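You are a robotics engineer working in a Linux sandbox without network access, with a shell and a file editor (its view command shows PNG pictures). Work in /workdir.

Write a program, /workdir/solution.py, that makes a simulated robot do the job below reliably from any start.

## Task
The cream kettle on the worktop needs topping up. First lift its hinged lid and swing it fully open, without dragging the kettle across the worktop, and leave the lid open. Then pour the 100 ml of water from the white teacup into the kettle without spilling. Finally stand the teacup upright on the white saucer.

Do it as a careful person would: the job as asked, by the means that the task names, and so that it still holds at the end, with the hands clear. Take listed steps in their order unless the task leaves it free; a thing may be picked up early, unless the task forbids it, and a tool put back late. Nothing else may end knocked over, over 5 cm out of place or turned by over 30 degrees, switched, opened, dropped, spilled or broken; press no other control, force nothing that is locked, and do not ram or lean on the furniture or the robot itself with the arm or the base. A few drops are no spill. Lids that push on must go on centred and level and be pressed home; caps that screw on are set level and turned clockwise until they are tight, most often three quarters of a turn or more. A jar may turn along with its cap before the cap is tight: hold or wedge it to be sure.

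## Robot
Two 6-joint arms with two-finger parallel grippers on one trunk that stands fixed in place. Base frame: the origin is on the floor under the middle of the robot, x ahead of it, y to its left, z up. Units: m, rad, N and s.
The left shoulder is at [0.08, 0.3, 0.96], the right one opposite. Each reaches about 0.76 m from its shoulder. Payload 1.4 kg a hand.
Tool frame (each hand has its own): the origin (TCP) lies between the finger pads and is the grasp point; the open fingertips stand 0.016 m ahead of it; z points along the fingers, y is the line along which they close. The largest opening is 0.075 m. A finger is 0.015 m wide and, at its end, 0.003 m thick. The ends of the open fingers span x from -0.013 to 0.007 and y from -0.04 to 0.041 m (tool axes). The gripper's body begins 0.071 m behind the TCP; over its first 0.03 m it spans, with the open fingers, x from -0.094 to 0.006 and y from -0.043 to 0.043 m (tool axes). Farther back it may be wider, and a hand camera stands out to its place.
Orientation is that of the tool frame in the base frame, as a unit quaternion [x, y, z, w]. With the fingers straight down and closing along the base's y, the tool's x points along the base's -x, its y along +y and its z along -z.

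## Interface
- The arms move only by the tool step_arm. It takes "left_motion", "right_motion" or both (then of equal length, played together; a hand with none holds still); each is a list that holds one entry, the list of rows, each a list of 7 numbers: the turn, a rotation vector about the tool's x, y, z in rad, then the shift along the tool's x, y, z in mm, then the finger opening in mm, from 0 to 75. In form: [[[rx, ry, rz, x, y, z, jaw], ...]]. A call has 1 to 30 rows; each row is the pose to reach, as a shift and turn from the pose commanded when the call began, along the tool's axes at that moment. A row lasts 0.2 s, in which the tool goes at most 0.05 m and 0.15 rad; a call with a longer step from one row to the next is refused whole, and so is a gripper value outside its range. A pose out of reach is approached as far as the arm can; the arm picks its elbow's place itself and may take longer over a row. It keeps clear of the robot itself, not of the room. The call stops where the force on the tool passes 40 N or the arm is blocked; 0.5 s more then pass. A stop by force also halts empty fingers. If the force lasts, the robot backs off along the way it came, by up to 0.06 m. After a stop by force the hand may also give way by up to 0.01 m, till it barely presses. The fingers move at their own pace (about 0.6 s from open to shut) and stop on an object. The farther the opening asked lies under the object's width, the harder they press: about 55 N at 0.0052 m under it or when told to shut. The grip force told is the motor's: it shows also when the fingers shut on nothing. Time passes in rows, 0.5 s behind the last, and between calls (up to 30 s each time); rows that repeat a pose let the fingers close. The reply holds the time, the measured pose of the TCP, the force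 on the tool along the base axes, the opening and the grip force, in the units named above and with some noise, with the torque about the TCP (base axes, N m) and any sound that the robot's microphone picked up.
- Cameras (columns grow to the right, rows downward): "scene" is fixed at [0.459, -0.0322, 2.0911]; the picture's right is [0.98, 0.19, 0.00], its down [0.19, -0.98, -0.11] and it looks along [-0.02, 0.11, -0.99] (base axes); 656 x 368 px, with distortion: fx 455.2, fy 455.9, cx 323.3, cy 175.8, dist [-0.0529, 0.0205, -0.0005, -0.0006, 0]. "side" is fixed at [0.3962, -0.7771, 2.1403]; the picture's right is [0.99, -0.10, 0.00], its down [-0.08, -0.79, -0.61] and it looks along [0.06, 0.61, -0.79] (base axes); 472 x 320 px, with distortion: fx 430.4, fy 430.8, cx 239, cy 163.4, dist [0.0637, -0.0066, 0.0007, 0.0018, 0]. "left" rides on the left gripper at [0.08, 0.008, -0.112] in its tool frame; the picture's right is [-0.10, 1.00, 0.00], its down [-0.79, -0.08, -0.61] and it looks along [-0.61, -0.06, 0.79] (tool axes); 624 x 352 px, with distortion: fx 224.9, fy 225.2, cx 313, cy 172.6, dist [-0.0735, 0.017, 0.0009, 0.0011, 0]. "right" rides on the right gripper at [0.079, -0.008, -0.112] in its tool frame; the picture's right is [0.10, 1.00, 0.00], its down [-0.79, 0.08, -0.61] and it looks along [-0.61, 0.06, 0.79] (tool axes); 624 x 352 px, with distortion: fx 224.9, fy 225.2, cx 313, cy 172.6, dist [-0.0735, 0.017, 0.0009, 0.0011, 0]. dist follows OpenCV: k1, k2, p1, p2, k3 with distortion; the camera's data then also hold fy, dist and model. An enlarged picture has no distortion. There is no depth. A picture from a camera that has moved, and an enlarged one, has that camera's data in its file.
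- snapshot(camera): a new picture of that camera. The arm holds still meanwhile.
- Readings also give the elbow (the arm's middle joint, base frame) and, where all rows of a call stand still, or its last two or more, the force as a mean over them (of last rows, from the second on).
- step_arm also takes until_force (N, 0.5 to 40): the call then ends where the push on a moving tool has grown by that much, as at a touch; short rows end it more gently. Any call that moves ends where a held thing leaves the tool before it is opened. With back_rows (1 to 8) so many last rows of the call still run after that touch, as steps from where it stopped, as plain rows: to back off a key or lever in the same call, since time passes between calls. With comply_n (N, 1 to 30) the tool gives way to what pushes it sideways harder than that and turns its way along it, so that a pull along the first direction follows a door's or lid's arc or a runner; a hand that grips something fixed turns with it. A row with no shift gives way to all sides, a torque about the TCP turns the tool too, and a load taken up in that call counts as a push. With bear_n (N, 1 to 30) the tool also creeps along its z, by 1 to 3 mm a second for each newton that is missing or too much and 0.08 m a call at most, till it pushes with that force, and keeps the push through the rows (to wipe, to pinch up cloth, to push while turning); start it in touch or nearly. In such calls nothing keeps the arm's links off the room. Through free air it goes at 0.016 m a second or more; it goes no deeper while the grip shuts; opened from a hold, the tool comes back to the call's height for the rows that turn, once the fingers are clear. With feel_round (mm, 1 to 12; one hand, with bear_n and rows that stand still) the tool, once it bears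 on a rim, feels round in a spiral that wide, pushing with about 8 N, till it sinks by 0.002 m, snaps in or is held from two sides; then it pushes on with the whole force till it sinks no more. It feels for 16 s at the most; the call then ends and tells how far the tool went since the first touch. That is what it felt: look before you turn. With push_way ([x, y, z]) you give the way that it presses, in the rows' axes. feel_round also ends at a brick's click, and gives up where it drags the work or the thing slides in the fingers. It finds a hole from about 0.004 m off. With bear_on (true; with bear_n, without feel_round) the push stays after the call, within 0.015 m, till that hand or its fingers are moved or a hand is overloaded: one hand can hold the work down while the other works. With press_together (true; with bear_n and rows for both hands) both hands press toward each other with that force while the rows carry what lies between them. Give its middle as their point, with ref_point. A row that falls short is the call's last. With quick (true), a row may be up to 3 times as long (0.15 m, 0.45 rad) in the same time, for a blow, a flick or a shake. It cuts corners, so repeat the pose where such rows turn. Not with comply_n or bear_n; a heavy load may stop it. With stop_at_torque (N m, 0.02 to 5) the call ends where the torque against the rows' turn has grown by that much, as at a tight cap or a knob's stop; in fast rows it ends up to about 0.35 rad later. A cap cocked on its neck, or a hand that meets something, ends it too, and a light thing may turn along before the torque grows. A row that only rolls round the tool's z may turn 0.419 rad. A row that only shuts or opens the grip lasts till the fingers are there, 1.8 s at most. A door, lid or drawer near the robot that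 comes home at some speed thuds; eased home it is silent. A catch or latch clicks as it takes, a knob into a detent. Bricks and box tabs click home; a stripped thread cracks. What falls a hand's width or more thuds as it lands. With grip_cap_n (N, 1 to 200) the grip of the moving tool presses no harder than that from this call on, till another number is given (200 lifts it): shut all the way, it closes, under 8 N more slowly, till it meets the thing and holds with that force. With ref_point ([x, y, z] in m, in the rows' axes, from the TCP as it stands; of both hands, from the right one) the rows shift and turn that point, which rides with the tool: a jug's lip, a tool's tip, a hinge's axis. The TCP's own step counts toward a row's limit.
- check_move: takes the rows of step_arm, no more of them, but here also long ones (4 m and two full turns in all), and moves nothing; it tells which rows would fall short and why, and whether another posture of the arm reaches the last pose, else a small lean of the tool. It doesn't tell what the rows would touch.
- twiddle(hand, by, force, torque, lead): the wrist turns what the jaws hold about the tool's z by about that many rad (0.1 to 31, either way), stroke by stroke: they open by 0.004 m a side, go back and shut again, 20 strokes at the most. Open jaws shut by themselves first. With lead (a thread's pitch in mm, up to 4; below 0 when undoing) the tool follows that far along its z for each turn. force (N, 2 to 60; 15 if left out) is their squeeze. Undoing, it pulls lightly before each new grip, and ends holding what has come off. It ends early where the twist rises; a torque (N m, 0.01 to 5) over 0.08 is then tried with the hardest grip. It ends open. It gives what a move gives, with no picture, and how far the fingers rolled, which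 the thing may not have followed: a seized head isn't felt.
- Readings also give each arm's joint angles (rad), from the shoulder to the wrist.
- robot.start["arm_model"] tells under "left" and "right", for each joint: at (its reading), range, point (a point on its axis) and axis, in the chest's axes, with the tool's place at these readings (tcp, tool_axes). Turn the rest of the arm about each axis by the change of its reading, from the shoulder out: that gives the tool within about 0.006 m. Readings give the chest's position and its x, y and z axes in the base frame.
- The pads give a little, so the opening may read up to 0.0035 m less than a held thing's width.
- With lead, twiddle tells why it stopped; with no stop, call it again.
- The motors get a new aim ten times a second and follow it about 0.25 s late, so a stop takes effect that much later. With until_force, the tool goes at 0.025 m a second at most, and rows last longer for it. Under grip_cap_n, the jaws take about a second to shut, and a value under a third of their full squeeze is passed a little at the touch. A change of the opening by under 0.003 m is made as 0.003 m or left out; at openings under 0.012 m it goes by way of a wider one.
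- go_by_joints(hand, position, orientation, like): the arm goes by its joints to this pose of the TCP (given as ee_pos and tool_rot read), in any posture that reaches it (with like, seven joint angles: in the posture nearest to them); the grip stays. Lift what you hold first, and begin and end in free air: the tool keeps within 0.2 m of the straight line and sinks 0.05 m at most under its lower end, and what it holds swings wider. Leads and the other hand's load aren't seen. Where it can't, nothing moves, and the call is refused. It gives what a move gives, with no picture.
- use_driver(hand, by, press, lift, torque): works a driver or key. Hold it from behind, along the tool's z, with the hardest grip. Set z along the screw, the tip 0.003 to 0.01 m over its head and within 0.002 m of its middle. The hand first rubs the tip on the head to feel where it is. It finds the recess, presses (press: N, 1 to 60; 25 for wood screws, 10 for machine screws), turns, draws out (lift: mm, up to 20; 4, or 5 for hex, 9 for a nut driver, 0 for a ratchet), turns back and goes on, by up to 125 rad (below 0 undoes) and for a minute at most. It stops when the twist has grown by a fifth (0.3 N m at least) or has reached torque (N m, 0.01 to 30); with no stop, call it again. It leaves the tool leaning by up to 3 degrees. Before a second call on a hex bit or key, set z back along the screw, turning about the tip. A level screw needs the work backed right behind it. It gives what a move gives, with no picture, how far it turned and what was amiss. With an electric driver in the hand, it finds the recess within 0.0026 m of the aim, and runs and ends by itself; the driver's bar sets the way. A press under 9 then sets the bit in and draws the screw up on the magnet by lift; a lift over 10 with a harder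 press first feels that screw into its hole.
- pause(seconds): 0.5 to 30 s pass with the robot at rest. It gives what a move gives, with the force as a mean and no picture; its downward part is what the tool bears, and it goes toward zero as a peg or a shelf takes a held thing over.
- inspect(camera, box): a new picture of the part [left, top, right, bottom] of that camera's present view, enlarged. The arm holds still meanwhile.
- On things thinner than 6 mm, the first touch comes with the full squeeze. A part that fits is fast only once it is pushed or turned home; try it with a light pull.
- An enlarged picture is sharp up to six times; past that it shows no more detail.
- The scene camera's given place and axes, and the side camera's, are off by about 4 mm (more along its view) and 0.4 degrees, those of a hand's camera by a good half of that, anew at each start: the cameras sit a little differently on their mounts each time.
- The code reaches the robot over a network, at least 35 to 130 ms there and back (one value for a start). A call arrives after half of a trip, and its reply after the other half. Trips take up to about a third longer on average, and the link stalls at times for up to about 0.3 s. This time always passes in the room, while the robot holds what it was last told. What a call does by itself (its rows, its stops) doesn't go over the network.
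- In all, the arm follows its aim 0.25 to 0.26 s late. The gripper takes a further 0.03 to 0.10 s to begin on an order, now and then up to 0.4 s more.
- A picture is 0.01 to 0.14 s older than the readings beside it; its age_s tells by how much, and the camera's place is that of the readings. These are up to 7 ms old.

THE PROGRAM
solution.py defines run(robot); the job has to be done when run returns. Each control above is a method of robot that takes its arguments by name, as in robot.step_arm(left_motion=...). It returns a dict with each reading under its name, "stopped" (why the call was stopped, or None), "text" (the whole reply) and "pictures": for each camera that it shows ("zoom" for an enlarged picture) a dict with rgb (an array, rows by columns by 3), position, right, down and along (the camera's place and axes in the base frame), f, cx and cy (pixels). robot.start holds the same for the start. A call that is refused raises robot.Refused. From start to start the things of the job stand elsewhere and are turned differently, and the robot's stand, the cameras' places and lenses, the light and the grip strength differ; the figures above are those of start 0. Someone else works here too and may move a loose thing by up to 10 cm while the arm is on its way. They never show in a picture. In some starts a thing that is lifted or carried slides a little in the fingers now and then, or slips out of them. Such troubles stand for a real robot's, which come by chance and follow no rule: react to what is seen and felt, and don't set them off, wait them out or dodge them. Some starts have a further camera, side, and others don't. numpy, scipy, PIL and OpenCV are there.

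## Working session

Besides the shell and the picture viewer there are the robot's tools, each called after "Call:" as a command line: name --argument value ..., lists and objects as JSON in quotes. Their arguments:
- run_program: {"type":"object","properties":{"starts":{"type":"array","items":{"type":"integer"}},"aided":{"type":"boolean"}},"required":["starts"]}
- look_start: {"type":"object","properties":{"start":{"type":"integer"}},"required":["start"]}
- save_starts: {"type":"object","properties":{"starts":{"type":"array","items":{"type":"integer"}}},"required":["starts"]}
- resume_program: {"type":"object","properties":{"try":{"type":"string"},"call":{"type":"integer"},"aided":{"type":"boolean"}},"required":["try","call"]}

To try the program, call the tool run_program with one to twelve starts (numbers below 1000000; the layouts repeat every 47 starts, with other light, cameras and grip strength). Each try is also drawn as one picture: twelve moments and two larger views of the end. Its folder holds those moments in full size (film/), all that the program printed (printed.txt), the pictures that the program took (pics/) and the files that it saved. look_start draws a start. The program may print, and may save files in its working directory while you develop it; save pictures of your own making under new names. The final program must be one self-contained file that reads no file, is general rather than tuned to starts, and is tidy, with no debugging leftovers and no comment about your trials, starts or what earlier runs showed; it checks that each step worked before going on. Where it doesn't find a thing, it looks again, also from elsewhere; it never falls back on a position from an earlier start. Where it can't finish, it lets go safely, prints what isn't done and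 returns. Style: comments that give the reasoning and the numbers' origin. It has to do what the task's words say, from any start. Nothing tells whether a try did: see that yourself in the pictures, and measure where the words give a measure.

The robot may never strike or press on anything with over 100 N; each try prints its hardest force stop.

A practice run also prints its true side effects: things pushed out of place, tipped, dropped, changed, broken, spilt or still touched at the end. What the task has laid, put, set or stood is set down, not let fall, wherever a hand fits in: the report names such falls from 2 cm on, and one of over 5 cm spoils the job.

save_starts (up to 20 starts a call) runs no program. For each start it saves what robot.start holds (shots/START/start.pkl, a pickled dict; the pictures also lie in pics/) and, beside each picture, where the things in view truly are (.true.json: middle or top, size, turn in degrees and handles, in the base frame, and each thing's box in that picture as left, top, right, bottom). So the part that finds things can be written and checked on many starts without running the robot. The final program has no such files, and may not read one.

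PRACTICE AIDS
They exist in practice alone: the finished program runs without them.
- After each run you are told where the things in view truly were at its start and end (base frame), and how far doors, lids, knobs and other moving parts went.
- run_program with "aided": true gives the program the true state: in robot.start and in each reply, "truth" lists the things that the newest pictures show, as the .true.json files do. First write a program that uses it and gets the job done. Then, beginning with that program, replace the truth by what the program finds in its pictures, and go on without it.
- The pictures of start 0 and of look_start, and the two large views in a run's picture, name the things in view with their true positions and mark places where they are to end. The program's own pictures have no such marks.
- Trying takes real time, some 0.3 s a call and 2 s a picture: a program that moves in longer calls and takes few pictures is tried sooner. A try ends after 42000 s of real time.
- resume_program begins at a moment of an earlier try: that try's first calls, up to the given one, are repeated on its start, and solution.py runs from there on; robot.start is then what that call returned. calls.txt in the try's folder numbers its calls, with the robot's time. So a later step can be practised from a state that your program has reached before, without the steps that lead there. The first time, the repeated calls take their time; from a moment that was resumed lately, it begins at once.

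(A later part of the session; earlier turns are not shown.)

View /tmp/m.png

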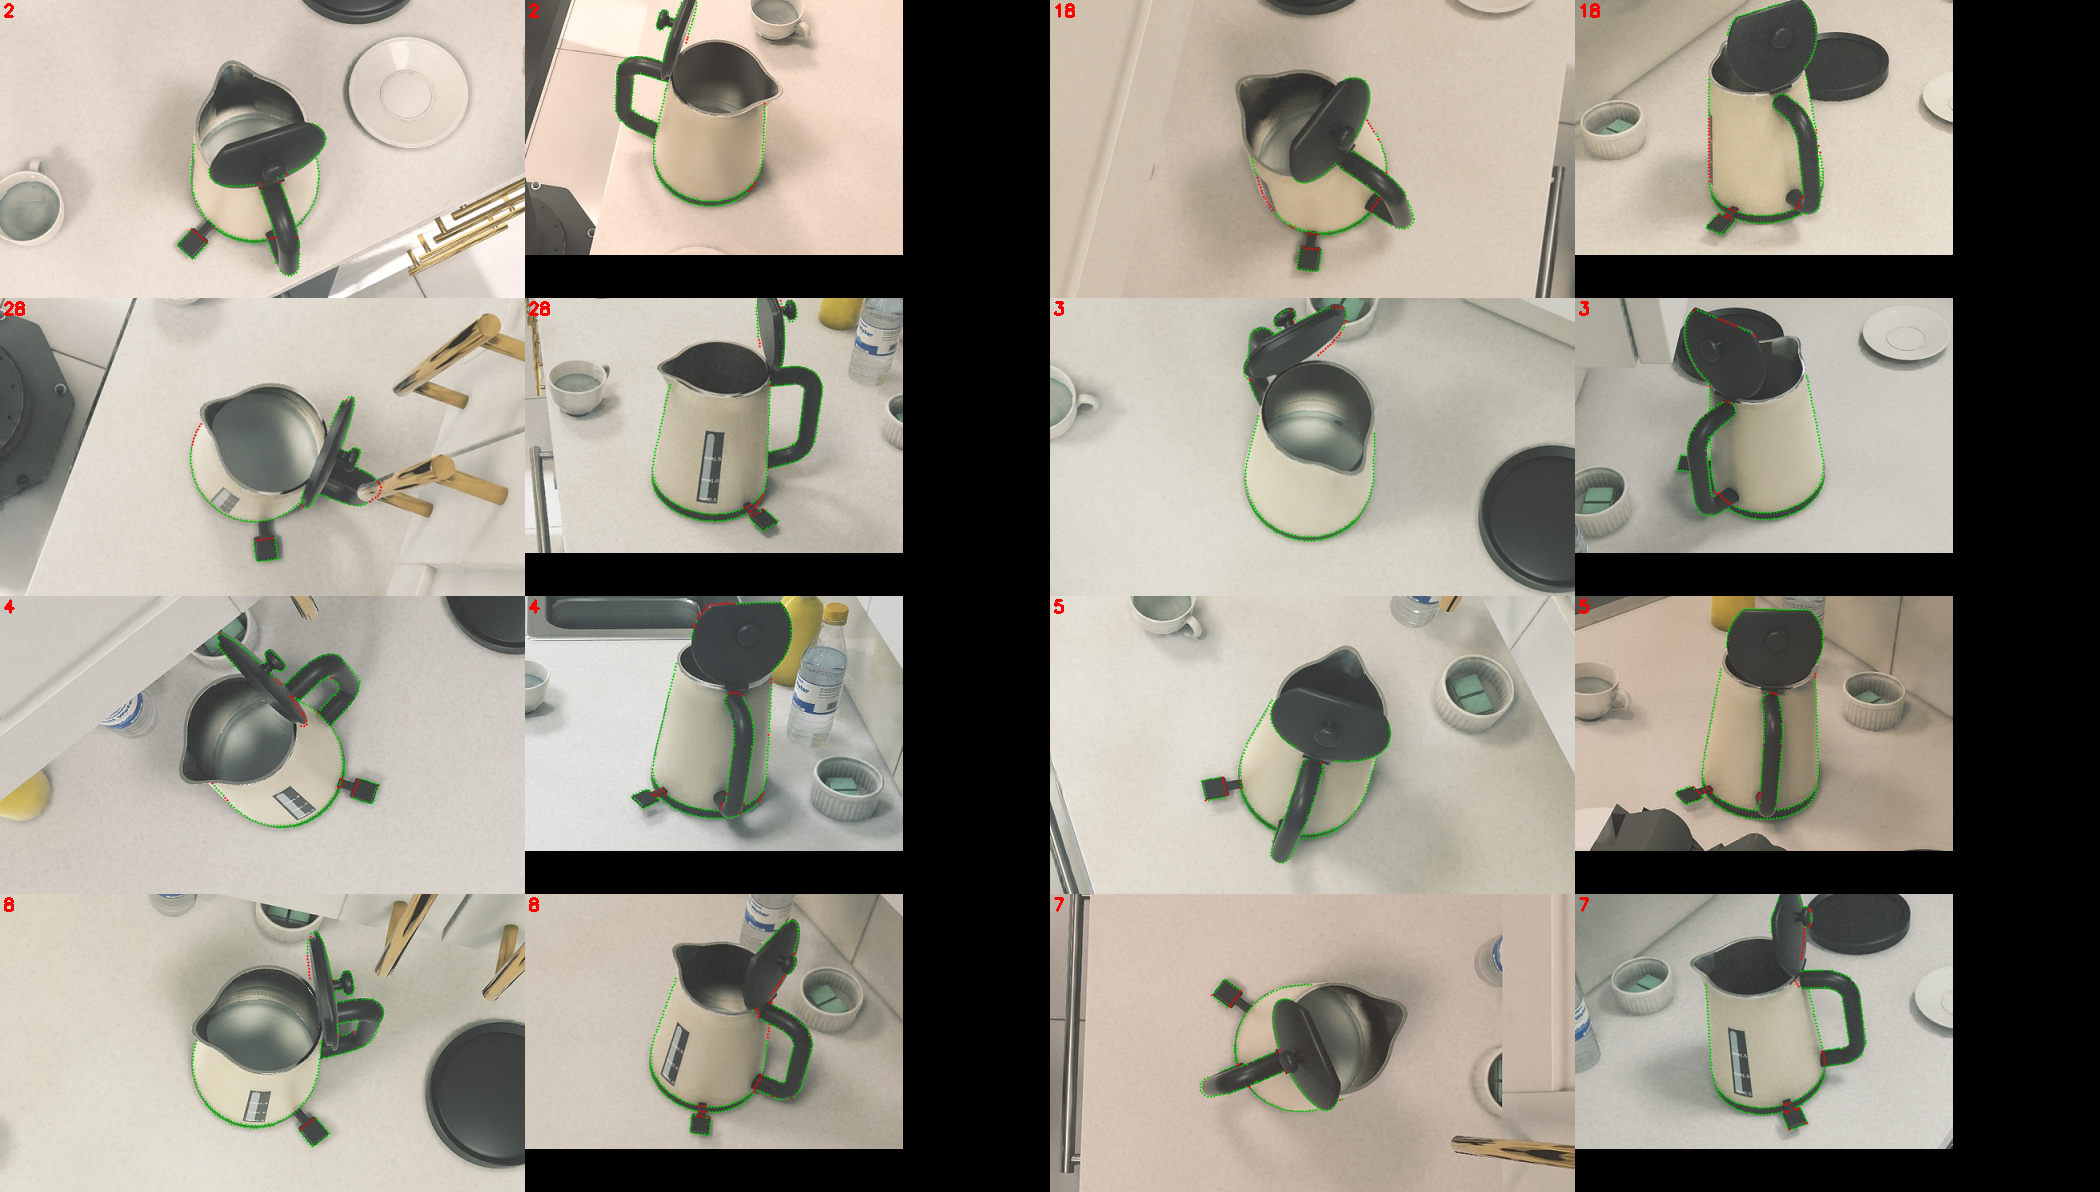

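```bash
cd /workdir && ls && wc -l src/*.py && cat src/g_job.py
```

```text
__pycache__
all.sh
cal.py
core.py
dev
ed.py
errm.py
lib.py
mk.sh
mont.py
ov.py
pics
resume.py
runs
shape.py
shots
show.py
solution.py
src
start0
t_cup.py
t_dry.py
t_edge.py
t_edge2.py
t_far.py
t_handle.py
t_held.py
t_lid.py
t_lid0.py
t_open.py
t_pour.py
t_search.py
t_str.py
t_sup.py
t_sup2.py
t_tmp.py
t_tmp2.py
tab.py
tr.sh
trace.txt
tri.py
   183 src/a_geometry.py
   482 src/b_sight.py
   265 src/c_room.py
   178 src/d_l_lid_plans.py
   165 src/d_m_cup_plans.py
   124 src/e_rig.py
   202 src/f_scout.py
   372 src/g_job.py
  1971 total


# ---------------------------------------------------------------------------- the job

PULLS = 6.0 * 1.12 ** np.arange(13)     # on the knob; in small steps, since what is left over flings the lid
TWIST = 0.6             # N m; about what the pads hold
LID_DOWN = deg(1.5)     # between latched and lying on the catch, at 3 degrees
RESTING = 4.0           # on the kettle between pulls
CUP_WEIGHT = 1.8        # between empty and full, by how far the arm sags


def capped(lead):
    """The robot takes a joint that trails by 0.5 rad for blocked, and ends the call."""
    return lead * min(1.0, 0.44 / np.abs(lead).max())


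class Job(Scout):

    def __init__(self, robot):
        super().__init__(robot)
        self.grip = self.taken_from = None      # how and where the held cup was picked up
        self.unlatched = self.fit_to_pour = self.poured = False
        self.pours = (None, None)               # a pose of the kettle, and each grip's cost of pouring there

    # ---- the lid

    def lid_is_open(self):
        """Whether enlarged pictures show the lid standing at its stop; the estimate follows the answer."""
        self.find("kettle")
        self.sight.loosen("kettle", six(0.002, 0, 0, 0.03))
        pictures, shares = list(self.close_ups("kettle")), []
        for angle in (LID_DOWN, LID_OPEN):
            self.sight.reset("lid", deg(1.5), angle)
            found = np.reshape([self.sight.fit(picture, ["kettle"]).support["lid"] for picture in pictures], (-1, 2))
            shares.append(found[:, 0] @ found[:, 1] / max(found[:, 1].sum(), LEAST_OUTLINE))
        # The open kettle's dark mouth passes for half of a shut lid.
        is_open = shares[1] > max(0.6 * shares[0], 0.2)
        self.sight.reset("lid", deg(1.5), LID_OPEN if is_open else LID_DOWN)
        return is_open

    def hold_kettle(self, hand, hold, pose, start):
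        """Take hold of the kettle's handle, or bear on its spout."""
        if hold is ON_HANDLE:
            self.reach(hand, "kettle", start, pose, hold.jaw)
            self.set_jaw(hand, 0.0)
            if abs(self.width(hand) - 2 * KETTLE_HANDLE_R) > 0.007:
                raise Setback("the fingers missed the kettle's handle")
        else:
            self.reach(hand, "kettle", start, raised(pose, 0.004), hold.jaw)
        self.way_out[hand] = self.way_out[hand][:2] + (RESTING * Z,)
        self.lean(hand, -RESTING * Z)
        if (self.tool(hand) @ np.r_[hold.point, 1])[2] < WORKTOP + (pose @ np.r_[hold.point, 1])[2] - 0.01:
            raise Setback("the fingers slid off the kettle's " + hold.name)

    def take_knob(self, hand, grip):
        pose = on_knob(grip, self.sight.lid)
        self.reach(hand, "kettle", raised(backed(pose, STAND_OFF), 0.008), pose, KNOB_JAW)
        self.set_jaw(hand, 0.0)
        self.check_knob(hand)

    def check_knob(self, hand):
        if abs(self.width(hand) - 2 * KNOB_R) > 0.007:
            raise Setback("the knob isn't in the fingers")

    def unlatch(self):
        plan = plan_unlatching(self.sight, self.edge)
        if not plan:
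            raise Setback("the arms can't both get to the kettle where it stands")
        hand, grip, hold, pose, start = plan
        self.hold_kettle(other(hand), hold, pose, start)
        self.take_knob(hand, grip)
        self.unlatched = True       # the swing finds out if it isn't so
        self.work_catch(hand, grip, hold)
        self.clear_hands()

    def work_catch(self, hand, grip, hold):
        """Pull and twist the knob ever harder, and press with the other hand meanwhile, until the knob
        stays up. The soft arm stores the pull like a spring, so each is brief and taken back at once."""
        holder, kettle, shut = other(hand), self.sight.pose("kettle"), self.tool(hand)
        # The pads pass on a twist only across the line along which they close.
        axis = kettle[:3, :3] @ heading(grip[0])
        pull, twist = self.lead(hand, Z, KNOB_IN_HAND), self.lead(hand, torque=TWIST * np.sin(grip[0]) * axis)
        through = carry(inverse(self.tool(holder)) @ kettle, hold.through[None])[0]
        press, rest = self.lead(holder, kettle[:3, :3] @ hold.force, through), self.joints(holder)
        resting, last, limit = rest + self.lead(holder, -RESTING * Z), self.joints(hand), shut[2, 3] + 0.005
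        for force in PULLS:
            # The twist is renewed as far as the knob has slipped round, but not so far that it slips out.
            slip = np.clip(to_vector(self.tool(hand)[:3, :3] @ shut[:3, :3].T) @ axis, -deg(10), deg(10))
            base = self.readings(hand, frame(rot(axis, slip) @ shut[:3, :3], shut[:3, 3]))
            taut, hard = base + twist + 3.0 * pull, base + capped(twist + force * pull)
            down = rest + capped(max(force, 8.0) * press)
            # The arm takes three rows to build up the whole force.
            self.play({hand: [last, taut] + 4 * [hard] + [taut, taut], holder: [resting] + 6 * [down] + [resting]})
            last = taut
            self.check_knob(hand)
            # While the catch holds, the pads give by 3 mm at first and 2 mm a pull at most; the freed
            # knob jumps by 5 mm or more.
            if self.tool(hand)[2, 3] > limit:
                break
            limit = min(self.tool(hand)[2, 3] + 0.0035, shut[2, 3] + 0.008)
        self.play({hand: np.linspace(last, base + pull, 4), holder: 4 * [resting]})

    def swing(self, hand, poses, start, end, measured, beyond=(3, 6, 9, 12)):
        """Take the lid from the angle start to end with the tool poses that poses(angle) gives in the
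        kettle's frame. The arm trails, so it aims so many degrees beyond until measured() is there."""
        kettle, before = self.sight.pose("kettle"), -np.inf
        for aim_at in end + deg(beyond):
            path = self.readings(hand, kettle @ np.array([poses(a) for a in np.linspace(start, aim_at, 16)]))
            self.follow(hand, path[1:], 0.03, 0.35, start=path[0])
            start, angle = aim_at, measured()
            if angle > end or angle < before + deg(1):
                break
            before = angle
        self.sight.reset("lid", deg(2), min(angle, LID_OPEN))

    def knob_angle(self, hand):
        knob = (inverse(self.sight.pose("kettle")) @ self.tool(hand) @ np.r_[KNOB_IN_HAND, 1])[:3]
        return np.diff([np.arctan2(p[2], -p[0]) for p in (KNOB - HINGE, knob - HINGE)])[0]

    def push_lid(self, hand, push):
        """Take the lid over from the other hand and push it on to its stop."""
        start = self.sight.lid - deg(4)
        self.reach(hand, "kettle", backed(under_lid(push, start), STAND_OFF), under_lid(push, start), 0.0)
        self.park(other(hand))
        angles = np.linspace(start, LID_OPEN + deg(12), 60)
        places = (self.sight.pose("kettle") @ np.array([under_lid(push, a) for a in angles]))[:, :3, 3]
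        self.swing(hand, lambda a: under_lid(push, a), start, LID_OPEN,
                   lambda: angles[np.linalg.norm(places - self.tool(hand)[:3, 3], axis=1).argmin()])
        self.way_out[hand] = (0.0, 0.01 * Z - 0.045 * self.sight.pose("kettle")[:3, 0], None)

    def open_lid(self):
        if self.lid_is_open():
            return
        if not self.unlatched:
            self.unlatch()
            self.sight.reset("lid", deg(1.5), LID_DOWN)
            self.find("kettle")
        plan = plan_swing(self.sight, self.edge)
        if not plan:
            raise Setback("no arm can swing the lid where the kettle stands")
        hand, grip, reach, push = plan
        self.take_knob(hand, grip)

        def swing(start, end, **how):
            self.swing(hand, lambda angle: on_knob(grip, angle), start, end, lambda: self.knob_angle(hand), **how)
            self.check_knob(hand)

        # A first short way pulls with about 3 N if the catch still holds, far less than the kettle weighs.
        swing(self.sight.lid, deg(18), beyond=[0])
        if self.sight.lid < deg(9.5):
            self.unlatched = False
            raise Setback("the lid's catch still holds")
        swing(deg(18), reach)
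        lid = self.sight.pose("kettle") @ lid_swing(self.sight.lid)
        self.way_out[hand] = (KNOB_JAW, 0.008 * lid[:3, 2] - STAND_OFF * self.tool(hand)[:3, 2], None)
        if push is not None:
            self.push_lid(other(hand), push)
        self.clear_hands()
        if not self.lid_is_open():
            raise Setback("the lid didn't stay open")

    # ---- handling the cup

    def holds_cup(self):
        hand = self.sight.holder
        return hand is not None and self.width(hand) > self.grip.width[0]

    def cup(self):
        return self.sight.frames({hand: self.joints(hand) for hand in SIDE})["cup"]

    def watch_held(self, target=None, needed=False):
        """Measure how the cup sits in the fingers, where it may slide, and where the target is."""
        hand = self.sight.holder
        if not self.holds_cup():
            raise Setback("the cup slipped out of the fingers")
        # The load bends the wrist by up to 2 degrees more than its readings tell.
        self.sight.loosen((hand, "play"), deg([0.1, 0.2, 0.3, 0.8, 0.3, 0.3]))
        self.sight.loosen("cup", six(0.001, 0.001, 0.02, 0.02))
        picture = self.snapshot(hand)
        best = self.sight.fit(picture, ["cup"])
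        for slide in (0.003, 0.008):
            # Between the pads it can only pivot and slide; that is believed where it fits clearly better.
            axes, place = self.sight.pose("cup")[:3, :3], self.sight.pose("cup")[:3, 3]
            self.sight.loosen("cup", slide * np.array([np.r_[X @ axes, 0, 0, 0], np.r_[Z @ axes, 0, 0, 0],
                                                       50 * np.r_[np.cross(Y, place) @ axes, Y @ axes]]))
            tried = self.sight.fit(picture, ["cup"])
            best = tried if tried.support["cup"][0] > best.support["cup"][0] + 0.06 else best
        if best.support["cup"][0] >= 0.3:
            self.sight.mean, self.sight.cov = best.mean, best.cov
        elif best.support["cup"][1] >= LEAST_OUTLINE:
            raise Setback("the cup isn't seen in the fingers")
        if target:
            self.sight.loosen(target, six(0.0015, 0, 0, 0.02))
            # The cup hides much from the hand's camera, so the fixed cameras have the first word.
            fixed = self.confirm(target) if needed else None
            own = fixed is not False and self.accept(picture, target, self.sight.base)
            if fixed is False or (needed and not fixed and not own):
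                raise Setback("the %s isn't where it was" % target)

    def take_cup(self, plan):
        if not plan.picks:
            raise Setback("no arm can take the cup where it stands")
        _, hand, kind, place, self.fit_to_pour = plan.picks[0]
        self.grip, turn = CUP_GRIPS[kind], frame(rot(Z, TURNS[place]))
        self.reach(hand, "cup", turn @ self.grip.start, turn @ self.grip.tool, self.grip.jaw)
        self.taken_from = self.sight.pose("cup")
        self.set_jaw(hand, 0.0)
        if not self.grip.width[0] < self.width(hand) < self.grip.width[1]:
            raise Setback("the fingers missed the cup")
        self.sight.put("cup", inverse(self.tool(hand)) @ self.taken_from, six(0.002, 0.002, 0.03, 0.05), hand)
        self.lean(hand, CUP_WEIGHT * Z, self.sight.pose("cup")[:3, 3])
        for height in (0.02, LIFT):
            self.settle(hand, raised(self.taken_from, height) @ inverse(self.sight.pose("cup")), within=0.005, tries=2)
            self.watch_held()
        self.way_out[hand] = None

    def put_cup(self, plan):
        """Stand the held cup at the plan's best place."""
        hand = self.sight.holder
        stands = plan.set_downs(hand, self.grip, self.sight.pose("cup"), self.cup())
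        if not len(stands):
            raise Setback("the %s arm has nowhere to put the cup" % hand)
        on_saucer = np.allclose(stands[0][:3, 3], well(self.sight), atol=0.005)
        target = "saucer" if on_saucer else None

        def tool_at(height):
            stand = frame(stands[0][:3, :3], well(self.sight)) if on_saucer else stands[0]
            return raised(stand, height) @ inverse(self.sight.pose("cup"))

        self.travel(hand, lambda: tool_at(LIFT), lambda needed: self.watch_held(target, needed))
        self.settle(hand, tool_at(0.018), within=0.003)
        self.watch_held(target)
        self.settle(hand, tool_at(0.005), within=0.002)
        self.lower_and_release(hand, tool_at(0.0)[2, 3])

    def lower_and_release(self, hand, height):
        """Hand the weight over in small steps until the cup sinks no more. The force reading is too
        rough to feel it; in free air a step sinks the hand by 3 mm or more, once friction is overcome."""
        heights = [self.tool(hand)[2, 3]]
        while len(heights) < 4 or (len(heights) < 14 and heights[-4] - heights[-1] > 0.003):
            self.lean(hand, -CUP_WEIGHT / 3 * Z, self.sight.pose("cup")[:3, 3])
            heights.append(self.tool(hand)[2, 3])
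        if heights[-1] > height + 0.013:
            self.glide(hand, raised(self.tool(hand), LIFT))
            raise Setback("the cup met something on its way down")
        cup = self.cup()
        away = self.tool(hand)[:3, :3] @ (inverse(self.grip.tool) @ self.grip.start)[:3, 3]
        self.way_out[hand] = (self.grip.jaw, away + 0.005 * Z, None)
        foot = np.r_[cup[:2, 3], WORKTOP + WELL_FLOOR * (np.linalg.norm((cup[:3, 3] - well(self.sight))[:2]) < WELL_R)]
        self.sight.put("cup", frame(rot(Z, np.arctan2(cup[1, 0], cup[0, 0])), foot), six(0.004, 0, 0, 0.06))
        self.park(hand)

    # ---- pouring and serving

    def pour_costs(self):
        kettle = self.sight.pose("kettle")
        if self.pours[0] is None or np.dot(gap(kettle, self.pours[0]), [1, 0.1]) > 0.012:
            costs = {}
            for hand in SIDE:
                room = Room(self.sight, hand, self.edge, PARK[other(hand)])
                room.poses.pop("cup", None)
                costs.update({(hand, k): plan_pour(room, inverse(grip.tool))[0] for k, grip in enumerate(POURING_GRIPS)})
            self.pours = (kettle, costs)
        return self.pours[1]

    def plan_pour(self, hand):
        ways = plan_pour(self.room(hand), self.sight.pose("cup"))[1]
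        if ways is None:
            self.fit_to_pour = False
            raise Setback("the arm can't pour with the cup held like this")
        return ways

    def tip_cup(self):
        hand = self.sight.holder
        ways = self.plan_pour(hand)

        def tool_at(way):
            return pouring(self.sight.pose("kettle"), way) @ inverse(self.sight.pose("cup"))

        self.travel(hand, lambda: tool_at(ways[0]), lambda needed: self.watch_held("kettle", needed))
        self.watch_held("kettle", True)
        self.settle(hand, tool_at(ways[0]), within=0.004)
        path = self.readings(hand, tool_at(np.concatenate([np.linspace(a, b, 6)[1:] for a, b in zip(ways, ways[1:])])))
        upright = self.joints(hand)
        # In one brisk sweep: a thin, slow stream clings to the cup and runs off its foot.
        self.follow(hand, path, speed=0.15, spin=0.6)
        self.watch_held()
        self.settle(hand, tool_at(ways[-1]), within=0.01, tries=2)
        self.note(self.robot.pause(seconds=2.0))
        self.poured = self.cup()[2, 2] < np.cos(deg(86))
        self.follow(hand, np.r_[path[-2::-1], [upright]], speed=0.1, spin=0.5)
        if not self.poured:
            raise Setback("the cup didn't tip far enough")

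    def pour(self):
        for _ in range(5):
            if self.poured:
                return
            self.find("kettle")
            if not self.sight.holder:
                self.find("saucer")
                self.find("cup", full=True)
            plan = CupPlan(self.sight, self.edge, self.taken_from if self.sight.holder else self.cup(), self.pour_costs())
            if not self.sight.holder:
                self.take_cup(plan)
            if self.fit_to_pour:
                self.tip_cup()
            else:
                self.put_cup(plan)
        raise Setback("the cup didn't get into a grip to pour from")

    def serve(self):
        for _ in range(5):
            self.find("saucer")
            if not self.sight.holder:
                self.find("cup")
                # The saucer's well leaves the cup's foot 10 mm of play.
                if np.linalg.norm((self.cup()[:3, 3] - well(self.sight))[:2]) < 0.012:
                    return
            plan = CupPlan(self.sight, self.edge, self.taken_from if self.sight.holder else self.cup())
            if not self.sight.holder:
                self.take_cup(plan)
            self.put_cup(plan)
        raise Setback("the cup didn't get onto the saucer")

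    # ---- after a setback

    def clear_hands(self):
        """Free and park each hand that doesn't hold the cup."""
        hand = self.sight.holder
        if hand and not self.holds_cup():
            cup = self.cup()
            self.sight.put("cup", standing(*cup[:2, 3], np.arctan2(cup[1, 0], cup[0, 0])), six(0.01, 0, 0, 0.2))
            self.way_out[hand] = self.way_out[hand] or (self.grip.jaw, 0.02 * Z, None)
        # The hand on the knob goes first, while the other still steadies the kettle.
        free = sorted((hand for hand in SIDE if hand != self.sight.holder), key=lambda h: -self.tool(h)[2, 3])
        for hand in free:
            self.leave(hand)
        for hand in free if self.edge else ():
            self.park(hand)

    def give_up(self):
        if self.holds_cup():
            self.put_cup(CupPlan(self.sight, self.edge, self.taken_from))
        self.clear_hands()


def attempt(robot, action):
    """Whether an action went through."""
    try:
        action()
        return True
    except (Setback, robot.Refused) as trouble:
        print("Setback:", trouble)
        return False


def run(robot):
    job = Job(robot)
    steps = [("finding the things", job.survey), ("opening the lid", job.open_lid),
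             ("pouring the water", job.pour), ("standing the cup on the saucer", job.serve),
             ("leaving the lid open", job.open_lid)]
    for index, (_, step) in enumerate(steps):
        for _ in range(6):
            if attempt(robot, step):
                break
            attempt(robot, job.clear_hands)
        else:
            any(attempt(robot, job.give_up) for _ in range(3))
            print("Not done:", ", ".join(name for name, _ in steps[index:]))
            return
    print("Done: the lid is open, the water is in the kettle and the cup stands on the saucer.")
```

```bash
cd /workdir && cat src/a_geometry.py src/f_scout.py
```

```text
"""Top up the kettle from the teacup, then stand the teacup on the saucer.

The joint readings put the hands several degrees from where they really are, so one estimate
(class Sight) holds the places of the things together with the errors of joints and cameras, and
every picture improves it. The reach is short for this job, so each grip is chosen by trying many
against the arm's kinematics and a model of the room. Units: m, rad, N, in the base frame.
"""
from collections import namedtuple

import cv2
import numpy as np
from scipy.sparse.csgraph import dijkstra
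from scipy.spatial.distance import cdist
from scipy.spatial.transform import Rotation

X, Y, Z = np.eye(3)
deg = np.radians


# ---------------------------------------------------------------------------- geometry

def unit(v):
    v = np.asarray(v, float)
    return v / np.maximum(np.linalg.norm(v, axis=-1, keepdims=True), 1e-12)


def rot(axis, angle):
    """Rotation matrices about unit axes; both arguments broadcast."""
    axis, angle = np.asarray(axis, float), np.asarray(angle, float)[..., None, None]
    k = np.cross(np.eye(3), axis[..., None, :])
    return np.eye(3) + np.sin(angle) * k + (1 - np.cos(angle)) * (k @ k)


def from_vector(v):
    return rot(unit(v), np.linalg.norm(v, axis=-1))


def to_vector(R):
    return Rotation.from_matrix(R).as_rotvec()


def frame(R=np.eye(3), p=(0.0, 0.0, 0.0)):
    """4 x 4 poses from rotations and positions; both arguments broadcast."""
    R, p = np.asarray(R, float), np.asarray(p, float)
    T = np.zeros(np.broadcast_shapes(R.shape[:-2], p.shape[:-1]) + (4, 4))
    T[..., :3, :3], T[..., :3, 3], T[..., 3, 3] = R, p, 1.0
    return T


def shift(v):
    return frame(p=v)


def inverse(T):
    R = np.swapaxes(T[..., :3, :3], -1, -2)
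    return frame(R, -(R @ T[..., :3, 3:])[..., 0])


def carry(T, points):
    """Points (n, 3) taken through poses (..., 4, 4)."""
    return points @ np.swapaxes(T[..., :3, :3], -1, -2) + T[..., None, :3, 3]


def small_pose(six):
    return frame(from_vector(six[3:]), six[:3])


def heading(angle):
    angle = np.asarray(angle, float)
    return np.stack([np.cos(angle), np.sin(angle), np.zeros_like(angle)], -1)


def aim(azimuth, tilt, roll):
    """Tool axes whose fingers lean by tilt from straight down toward azimuth."""
    return rot(Z, azimuth) @ rot(Y, np.pi - np.asarray(tilt)) @ rot(Z, roll)


def grid(*axes):
    return [a.ravel() for a in np.meshgrid(*axes, indexing="ij")]


# ---------------------------------------------------------------------------- the arms
# Lengths, the forearm's bend and the joint ranges are those of robot.start["arm_model"], without
# its third joint, which doesn't move. The right arm is the left one mirrored.

SIDE = {"left": 1.0, "right": -1.0}
ARM_FOOT = np.array([0.06, 0.3, 0.96])
SHOULDER_OUT, UPPER_ARM, FOREARM, WRIST_LINK, FOREARM_BEND = 0.02, 0.264, 0.2522, 0.0741, 0.2402
WRIST_TO_TCP = np.array([0.044, 0.0, 0.1663])
CAMERA_STALK = np.array([[0.0, 0.0, -0.12], [0.087, 0.0, -0.12]])    # its ends, in the tool frame
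JOINT_LOW = np.array([-2.583, -1.536, 0.035, -1.536, 0.035, -2.059])
JOINT_HIGH = np.array([3.019, 2.059, 3.054, 1.536, 3.107, 2.059])
LEAST_ELBOW = 0.25      # a straighter elbow gains under 4 mm of reach and tracks badly
JAW_OPEN, PINCH = 0.075, 0.008      # the latter about what the jaws stand at with the cup


def forward(hand, q):
    """Tool pose, the points shoulder / elbow / first and second wrist joint, and the latter's axis."""
    q, s = np.asarray(q, float), SIDE[hand]
    swing = rot(Z, -s * q[..., 0])
    out = swing[..., 0]

    def link(length, pitch):
        return length * (np.sin(pitch)[..., None] * out + np.cos(pitch)[..., None] * Z)

    pitch = q[..., 1] + q[..., 2] + q[..., 3]
    shoulder = ARM_FOOT * [1, s, 1] + SHOULDER_OUT * out
    elbow = shoulder + link(UPPER_ARM, q[..., 1])
    wrist1 = elbow + link(FOREARM, q[..., 1] + q[..., 2] - FOREARM_BEND)
    wrist2 = wrist1 + link(WRIST_LINK, pitch)
    R = swing @ rot(Y, pitch) @ rot(X, -s * (q[..., 4] - np.pi / 2)) @ rot(Z, -s * q[..., 5])
    return (frame(R, wrist2 + R @ WRIST_TO_TCP), np.stack([shoulder, elbow, wrist1, wrist2], -2),
            link(1.0, pitch - np.pi / 2))


def solve(hand, T):
    """Joint angles for tool poses (elbow up), and how far (rad) they keep from the arm's limits."""
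    s, R = SIDE[hand], T[..., :3, :3]
    wrist = T[..., :3, 3] - R @ WRIST_TO_TCP - ARM_FOOT * [1, s, 1]
    azimuth = np.arctan2(wrist[..., 1], wrist[..., 0])
    M = rot(Z, -azimuth) @ R
    pitch = (np.arctan2(M[..., 0, 2], M[..., 2, 2]) + 0.8) % (2 * np.pi) - 0.8
    out = np.hypot(wrist[..., 0], wrist[..., 1]) - SHOULDER_OUT - WRIST_LINK * np.sin(pitch)
    up = wrist[..., 2] - WRIST_LINK * np.cos(pitch)
    cosine = (out ** 2 + up ** 2 - UPPER_ARM ** 2 - FOREARM ** 2) / (2 * UPPER_ARM * FOREARM)
    bend = np.arccos(np.clip(cosine, -1, 1))
    lift = np.arctan2(out, up) - np.arctan2(FOREARM * np.sin(bend), UPPER_ARM + FOREARM * np.cos(bend))
    elbow = bend + FOREARM_BEND
    q = np.stack([-s * azimuth, lift, elbow, pitch - lift - elbow,
                  np.pi / 2 + s * np.arcsin(np.clip(M[..., 1, 2], -1, 1)),
                  -s * np.arctan2(M[..., 1, 0], M[..., 1, 1])], -1)
    room = np.minimum(q - JOINT_LOW, JOINT_HIGH - q).min(-1)
    return q, np.minimum(room, bend - LEAST_ELBOW - np.maximum(cosine - 1, 0))


# ---------------------------------------------------------------------------- the things
# Sizes were measured in enlarged pictures, to about 1 mm. Each thing's own frame stands on its
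# axis at its foot, with x toward its handle.

WORKTOP = 0.91
KETTLE_FOOT_R, KETTLE_FOOT, KETTLE_TOP_R, KETTLE_TOP = 0.078, 0.0134, 0.059, 0.196
KETTLE_HANDLE = np.array([[0.063, 0, 0.177], [0.096, 0, 0.180], [0.113, 0, 0.173], [0.121, 0, 0.159],
                          [0.127, 0, 0.072], [0.1235, 0, 0.0575], [0.112, 0, 0.046], [0.081, 0, 0.036]])
KETTLE_HANDLE_R = 0.0113
SPOUT_TIP = np.array([-0.082, 0.0, 0.197])
SWITCH_YAW = deg(-60)
SWITCH = 0.1125 * heading(SWITCH_YAW) + 0.021 * Z
HINGE = np.array([0.058, 0.0, 0.199])
LID_R, LID_FRONT = 0.059, -0.042        # the lid is round, but cut straight at the spout
LID_PROFILE = [(0.058, 0.1955), (LID_R, 0.1994), (0.052, 0.2024), (0.04, 0.2045), (0.022, 0.2063), (0.0, 0.207)]
PLUG_R, LID_UNDERSIDE = 0.053, 0.1915   # what sits in the kettle's mouth
LID_OPEN = deg(82)
KNOB, KNOB_R, KNOB_HALF = np.array([-0.015, 0.0, 0.221]), 0.0117, 0.0043
CUP_R, CUP_TOP, CUP_WALL = 0.0427, 0.062, 0.003
CUP_PROFILE = [(0.022, 0.0), (0.0277, 0.010), (0.0344, 0.019), (0.0392, 0.029), (0.0412, 0.043), (CUP_R, CUP_TOP)]
CUP_HANDLE = np.array([[0.044, 0, 0.053], [0.055, 0, 0.055], [0.064, 0, 0.046], [0.063, 0, 0.034],
                       [0.054, 0, 0.026], [0.035, 0, 0.018]])
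CUP_HANDLE_R, CUP_HANDLE_HALF_WIDTH = 0.0035, 0.0056
SAUCER_R, SAUCER_TOP, WELL_R, WELL_FLOOR = 0.0747, 0.0185, 0.032, 0.009


def standing(x, y, yaw=0.0):
    return frame(rot(Z, yaw), [x, y, WORKTOP])


def lid_swing(angle):
    """Pose of the lid in the kettle's frame (identity when shut)."""
    return shift(HINGE) @ frame(rot(Y, angle)) @ shift(-HINGE)


def turned(profile, n=48, centre=(0.0, 0.0, 0.0)):
    """Points of a solid of revolution with these (radius, height) pairs."""
    ring = heading(np.arange(n) * 2 * np.pi / n)
    return np.concatenate([r * ring + z * Z for r, z in profile]) + centre


def rod(a, b, radii):
    ball = turned([(np.cos(e), np.sin(e)) for e in deg([-90, -60, -30, 0, 30, 60, 90])], 12) * radii
    return np.concatenate([a + ball, b + ball])


def block(xs, ys, zs):
    return np.stack(grid(xs, ys, zs), -1)


# ---------------------------------------------------------------------------- finding and reaching

WORK_AREA = (0.33, -0.58), (0.86, 0.56)     # the part of the worktop that the arms can serve
CLEAR_DEPTH = 0.42      # farther behind its front edge stand bottles and a dish as wide and white as the cup
HEIGHT = {"kettle": 0.2, "cup": CUP_TOP, "saucer": SAUCER_TOP}
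EXTENT = {"kettle": 0.17, "cup": 0.09, "saucer": 0.11}
# Least share of a thing's outline that has to lie on edges; white on white shows weaker ones.
SUPPORT = {"kettle": 0.48, "cup": 0.38, "saucer": 0.38}
LEAST_OUTLINE = 60      # pixels
SURPRISE = 4.0          # standard deviations; a fit that needs more means that the thing was moved


class Scout(Rig):
    """Finds the things, keeps checking on them, and brings a hand to them."""

    def __init__(self, robot):
        super().__init__(robot)
        self.edge = None
        self.way_out = dict.fromkeys(SIDE)      # opening, shift and force that free a hand from its work

    def room(self, hand):
        return Room(self.sight, hand, self.edge, self.joints(other(hand)), self.jaw[other(hand)])

    # ---- looking

    def accept(self, picture, thing, others=()):
        """Take a picture into the estimate if it shows thing where that is believed to be. Gives None
        if too little of it is in view to tell. The other things help where they fit, too."""
        things = [thing] + [t for t in others if t != thing]
        while True:
            mean, cov, support, surprise = self.sight.fit(picture, things)
            misfits = [t for t in things[1:] if support[t][1] >= LEAST_OUTLINE and support[t][0] < SUPPORT[t]]
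            shown = bool(support[thing][0] >= SUPPORT[thing] and surprise < SURPRISE)
            if not misfits and (shown or len(things) == 1):
                break
            things = [t for t in things if t not in misfits] if misfits else [thing]
        if support[thing][1] < LEAST_OUTLINE:
            return None
        if shown:
            self.sight.mean, self.sight.cov = mean, cov
        return shown

    def close_ups(self, thing):
        for camera in self.fixed_cameras:
            picture = self.close_up(camera, self.sight.pose(thing)[:3, 3] + HEIGHT[thing] / 2 * Z, EXTENT[thing])
            if picture:
                yield picture

    def confirm(self, thing, fresh=False):
        """Whether the fixed cameras' enlarged pictures show a standing thing where it is believed to be;
        None if it is hidden from them."""
        seen, verdicts = [], []
        for picture in self.close_ups(thing):
            if fresh and not seen:
                # A whole picture gives the place only roughly.
                spot = self.sight.pose(thing)[:2, 3]
                pose = self.sight.search(picture, thing, spot - 0.02, spot + 0.02, count=1)[0][1]
                self.sight.put(thing, pose, six(0.008, 0, 0, 0.1))
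            verdicts.append(self.accept(picture, thing))
            seen += [picture] * bool(verdicts[-1])
        if thing == "cup" and seen:
            here, best = self.face_handle(seen, 10)
            for picture in seen if best > here + 10 else ():
                self.accept(picture, thing)
            return bool(best > 8) or not fresh       # a dish of the same size has no handle
        return True if seen else False if False in verdicts else None

    def face_handle(self, pictures, margin):
        """A fit can't find the cup's thin handle from far off, so try it all the way round. Gives the
        marks where it is believed and the best ones; if these lead by margin, the estimate turns."""
        turns = deg(np.arange(0, 360, 2))
        marks = sum(self.sight.handle_marks(picture, turns) for picture in pictures)
        here = marks[[-1, 0, 1]].max()
        if marks.max() > here + margin:
            self.sight.put("cup", self.sight.pose("cup") @ frame(rot(Z, turns[marks.argmax()])), six(0.003, 0, 0, 0.03))
        return here, marks.max()

    def overviews(self):
        """Whole pictures: of the fixed cameras, then of each free hand from over the worktop's front."""
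        for camera in self.fixed_cameras * 2:
            yield self.snapshot(camera)
        for hand, side in SIDE.items():
            if hand != self.sight.holder:
                for azimuth in (0.3, -0.6):
                    self.follow(hand, np.linspace(self.joints(hand), self.readings(hand, frame(
                        aim(azimuth * side, 1.1, 0), [0.3, 0.33 * side, 1.24])), 20))
                    picture = self.snapshot(hand)
                    self.follow(hand, np.linspace(self.joints(hand), PARK[hand], 20))
                    yield picture

    def find(self, thing, full=False):
        """Make sure where a standing thing is, and search for it if it isn't where it was."""
        if thing in self.sight.base:
            self.sight.loosen(thing, six(0.002, 0, 0, 0.03))
            if self.confirm(thing):
                return
        low, high = np.array(WORK_AREA)
        if thing != "kettle":
            high[0] = self.edge + CLEAR_DEPTH
        for picture in self.overviews():
            for _, pose in self.sight.search(picture, thing, low, high, full=full):
                self.sight.put(thing, pose, six(0.03 if picture.camera in SIDE else 0.01, 0, 0, 0.1))
                if self.confirm(thing, fresh=True) or (picture.camera in SIDE and self.accept(picture, thing)):
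                    return
        raise Setback("the %s wasn't found" % thing)

    def watch(self, hand, thing, needed=True):
        """Correct the estimate by the hand's own view of the thing that it is coming to."""
        self.sight.loosen(thing, six(0.0015, 0, 0, 0.02))
        picture = self.snapshot(hand)
        verdict = self.accept(picture, thing, self.sight.base)
        if verdict is False or (needed and not verdict):
            # A view against a dark or cream background may be poor, so the fixed cameras decide.
            if not self.confirm(thing):
                raise Setback("the %s isn't where it was" % thing)
            self.sight.loosen((hand, "play"), 2 * Sight.PLAY)
            verdict = self.accept(picture, thing, self.sight.base)
        if thing == "cup" and verdict and np.diff(self.face_handle([picture], 25)) > 25:
            raise Setback("the cup isn't turned as it was")

    # ---- moving

    def route(self, hand, goal):
        """Joint path to a tool pose, with the cup if the hand holds it."""
        if self.sight.holder == hand:
            held = self.sight.pose("cup")
            path = cup_route(self.room(hand), held, self.tool(hand) @ held, goal @ held)
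        else:
            path = free_route(self.room(hand), self.joints(hand), self.readings(hand, goal), self.jaw[hand])
        if path is None:
            raise Setback("the %s arm found no free way" % hand)
        return path

    def travel(self, hand, goal, look):
        """Go to the pose that goal() gives, with a look from a hand's breadth away and one on arrival."""
        # Water sloshes little at 0.1 m/s.
        pace = (0.1, 0.35) if self.sight.holder == hand else (0.18, 0.6)
        for short in (0.22, 0.09):
            path = self.route(hand, goal())
            far = np.flatnonzero(gap(self.sight.arm(hand, path)[0], goal())[0] > short)
            if len(far) > 3:
                self.follow(hand, path[:far[-1] + 1], *pace)
                look(False)
        self.follow(hand, self.route(hand, goal()), 0.08, 0.35)
        look(True)
        self.settle(hand, goal(), within=0.004)

    def reach(self, hand, thing, start, goal, jaw):
        """Bring the hand by way of start to goal, both in the thing's frame."""
        self.set_jaw(hand, jaw)
        self.travel(hand, lambda: self.sight.pose(thing) @ start, lambda needed: self.watch(hand, thing, needed))
        self.way_out[hand] = (jaw, self.sight.pose(thing)[:3, :3] @ (start - goal)[:3, 3], None)
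        for pose in between(start, goal, 8)[[2, 5]]:
            self.settle(hand, self.sight.pose(thing) @ pose, within=0.003, tries=2)
            self.watch(hand, thing)
        self.settle(hand, self.sight.pose(thing) @ goal, tries=5)
        if gap(self.tool(hand), self.sight.pose(thing) @ goal)[0] > 0.006:
            raise Setback("the %s hand didn't get to the %s" % (hand, thing))

    def leave(self, hand):
        """Let go, and back off the way that the hand came."""
        if self.way_out[hand]:
            (jaw, way, force), self.way_out[hand] = self.way_out[hand], None
            if force is not None:
                self.lean(hand, force)
            self.set_jaw(hand, jaw)
            self.settle(hand, shift(way) @ self.tool(hand), within=0.01, tries=2)

    def park(self, hand):
        self.leave(hand)
        if np.abs(self.joints(hand) - PARK[hand]).max() > 0.25:
            self.follow(hand, self.route(hand, self.sight.arm(hand, PARK[hand])[0]))

    # ---- getting started

    def survey(self):
        """Clear the cameras' view, find everything, and let each hand learn its errors from the kettle."""
        if self.edge is None:
            for hand in SIDE:
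                if self.tool(hand)[2, 3] < WORKTOP + 0.09:
                    self.glide(hand, shift([-0.02, 0, 0.1]) @ self.tool(hand), speed=0.15)
                self.follow(hand, np.linspace(self.joints(hand), PARK[hand], 20))
        self.find("kettle")
        edges = (self.sight.front_edge(self.snapshot(camera)) for camera in self.fixed_cameras)
        self.edge = next((edge for edge in edges if edge is not None), None)
        if self.edge is None:
            raise Setback("the worktop's edge wasn't found")
        self.find("saucer")
        self.find("cup", full=True)
        for hand, side in SIDE.items():
            # From two sides, and twice as far off as an uncorrected hand may be wrong.
            for axes, place in ((aim(-0.5 * side, 0.8, -0.6 * side), [-0.16, 0.1 * side, 0.29]),
                                (aim(-0.5 * side, 0.6, 0), [-0.2, 0.22 * side, 0.21])):
                shifts = block(*[np.arange(-0.21, 0.211, 0.03)] * 2, (0.0, 0.04))
                poses = frame(axes, self.sight.pose("kettle")[:3, 3] + place + shifts)
                _, space, clear = rate(self.room(hand), poses, self.jaw[hand])
                worth = np.minimum(space, 0.15) + 3 * np.minimum(clear, 0.05) - 0.3 * np.linalg.norm(shifts, axis=1)
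                self.follow(hand, self.route(hand, poses[worth.argmax()]))
                self.watch(hand, "kettle")
            self.park(hand)
```

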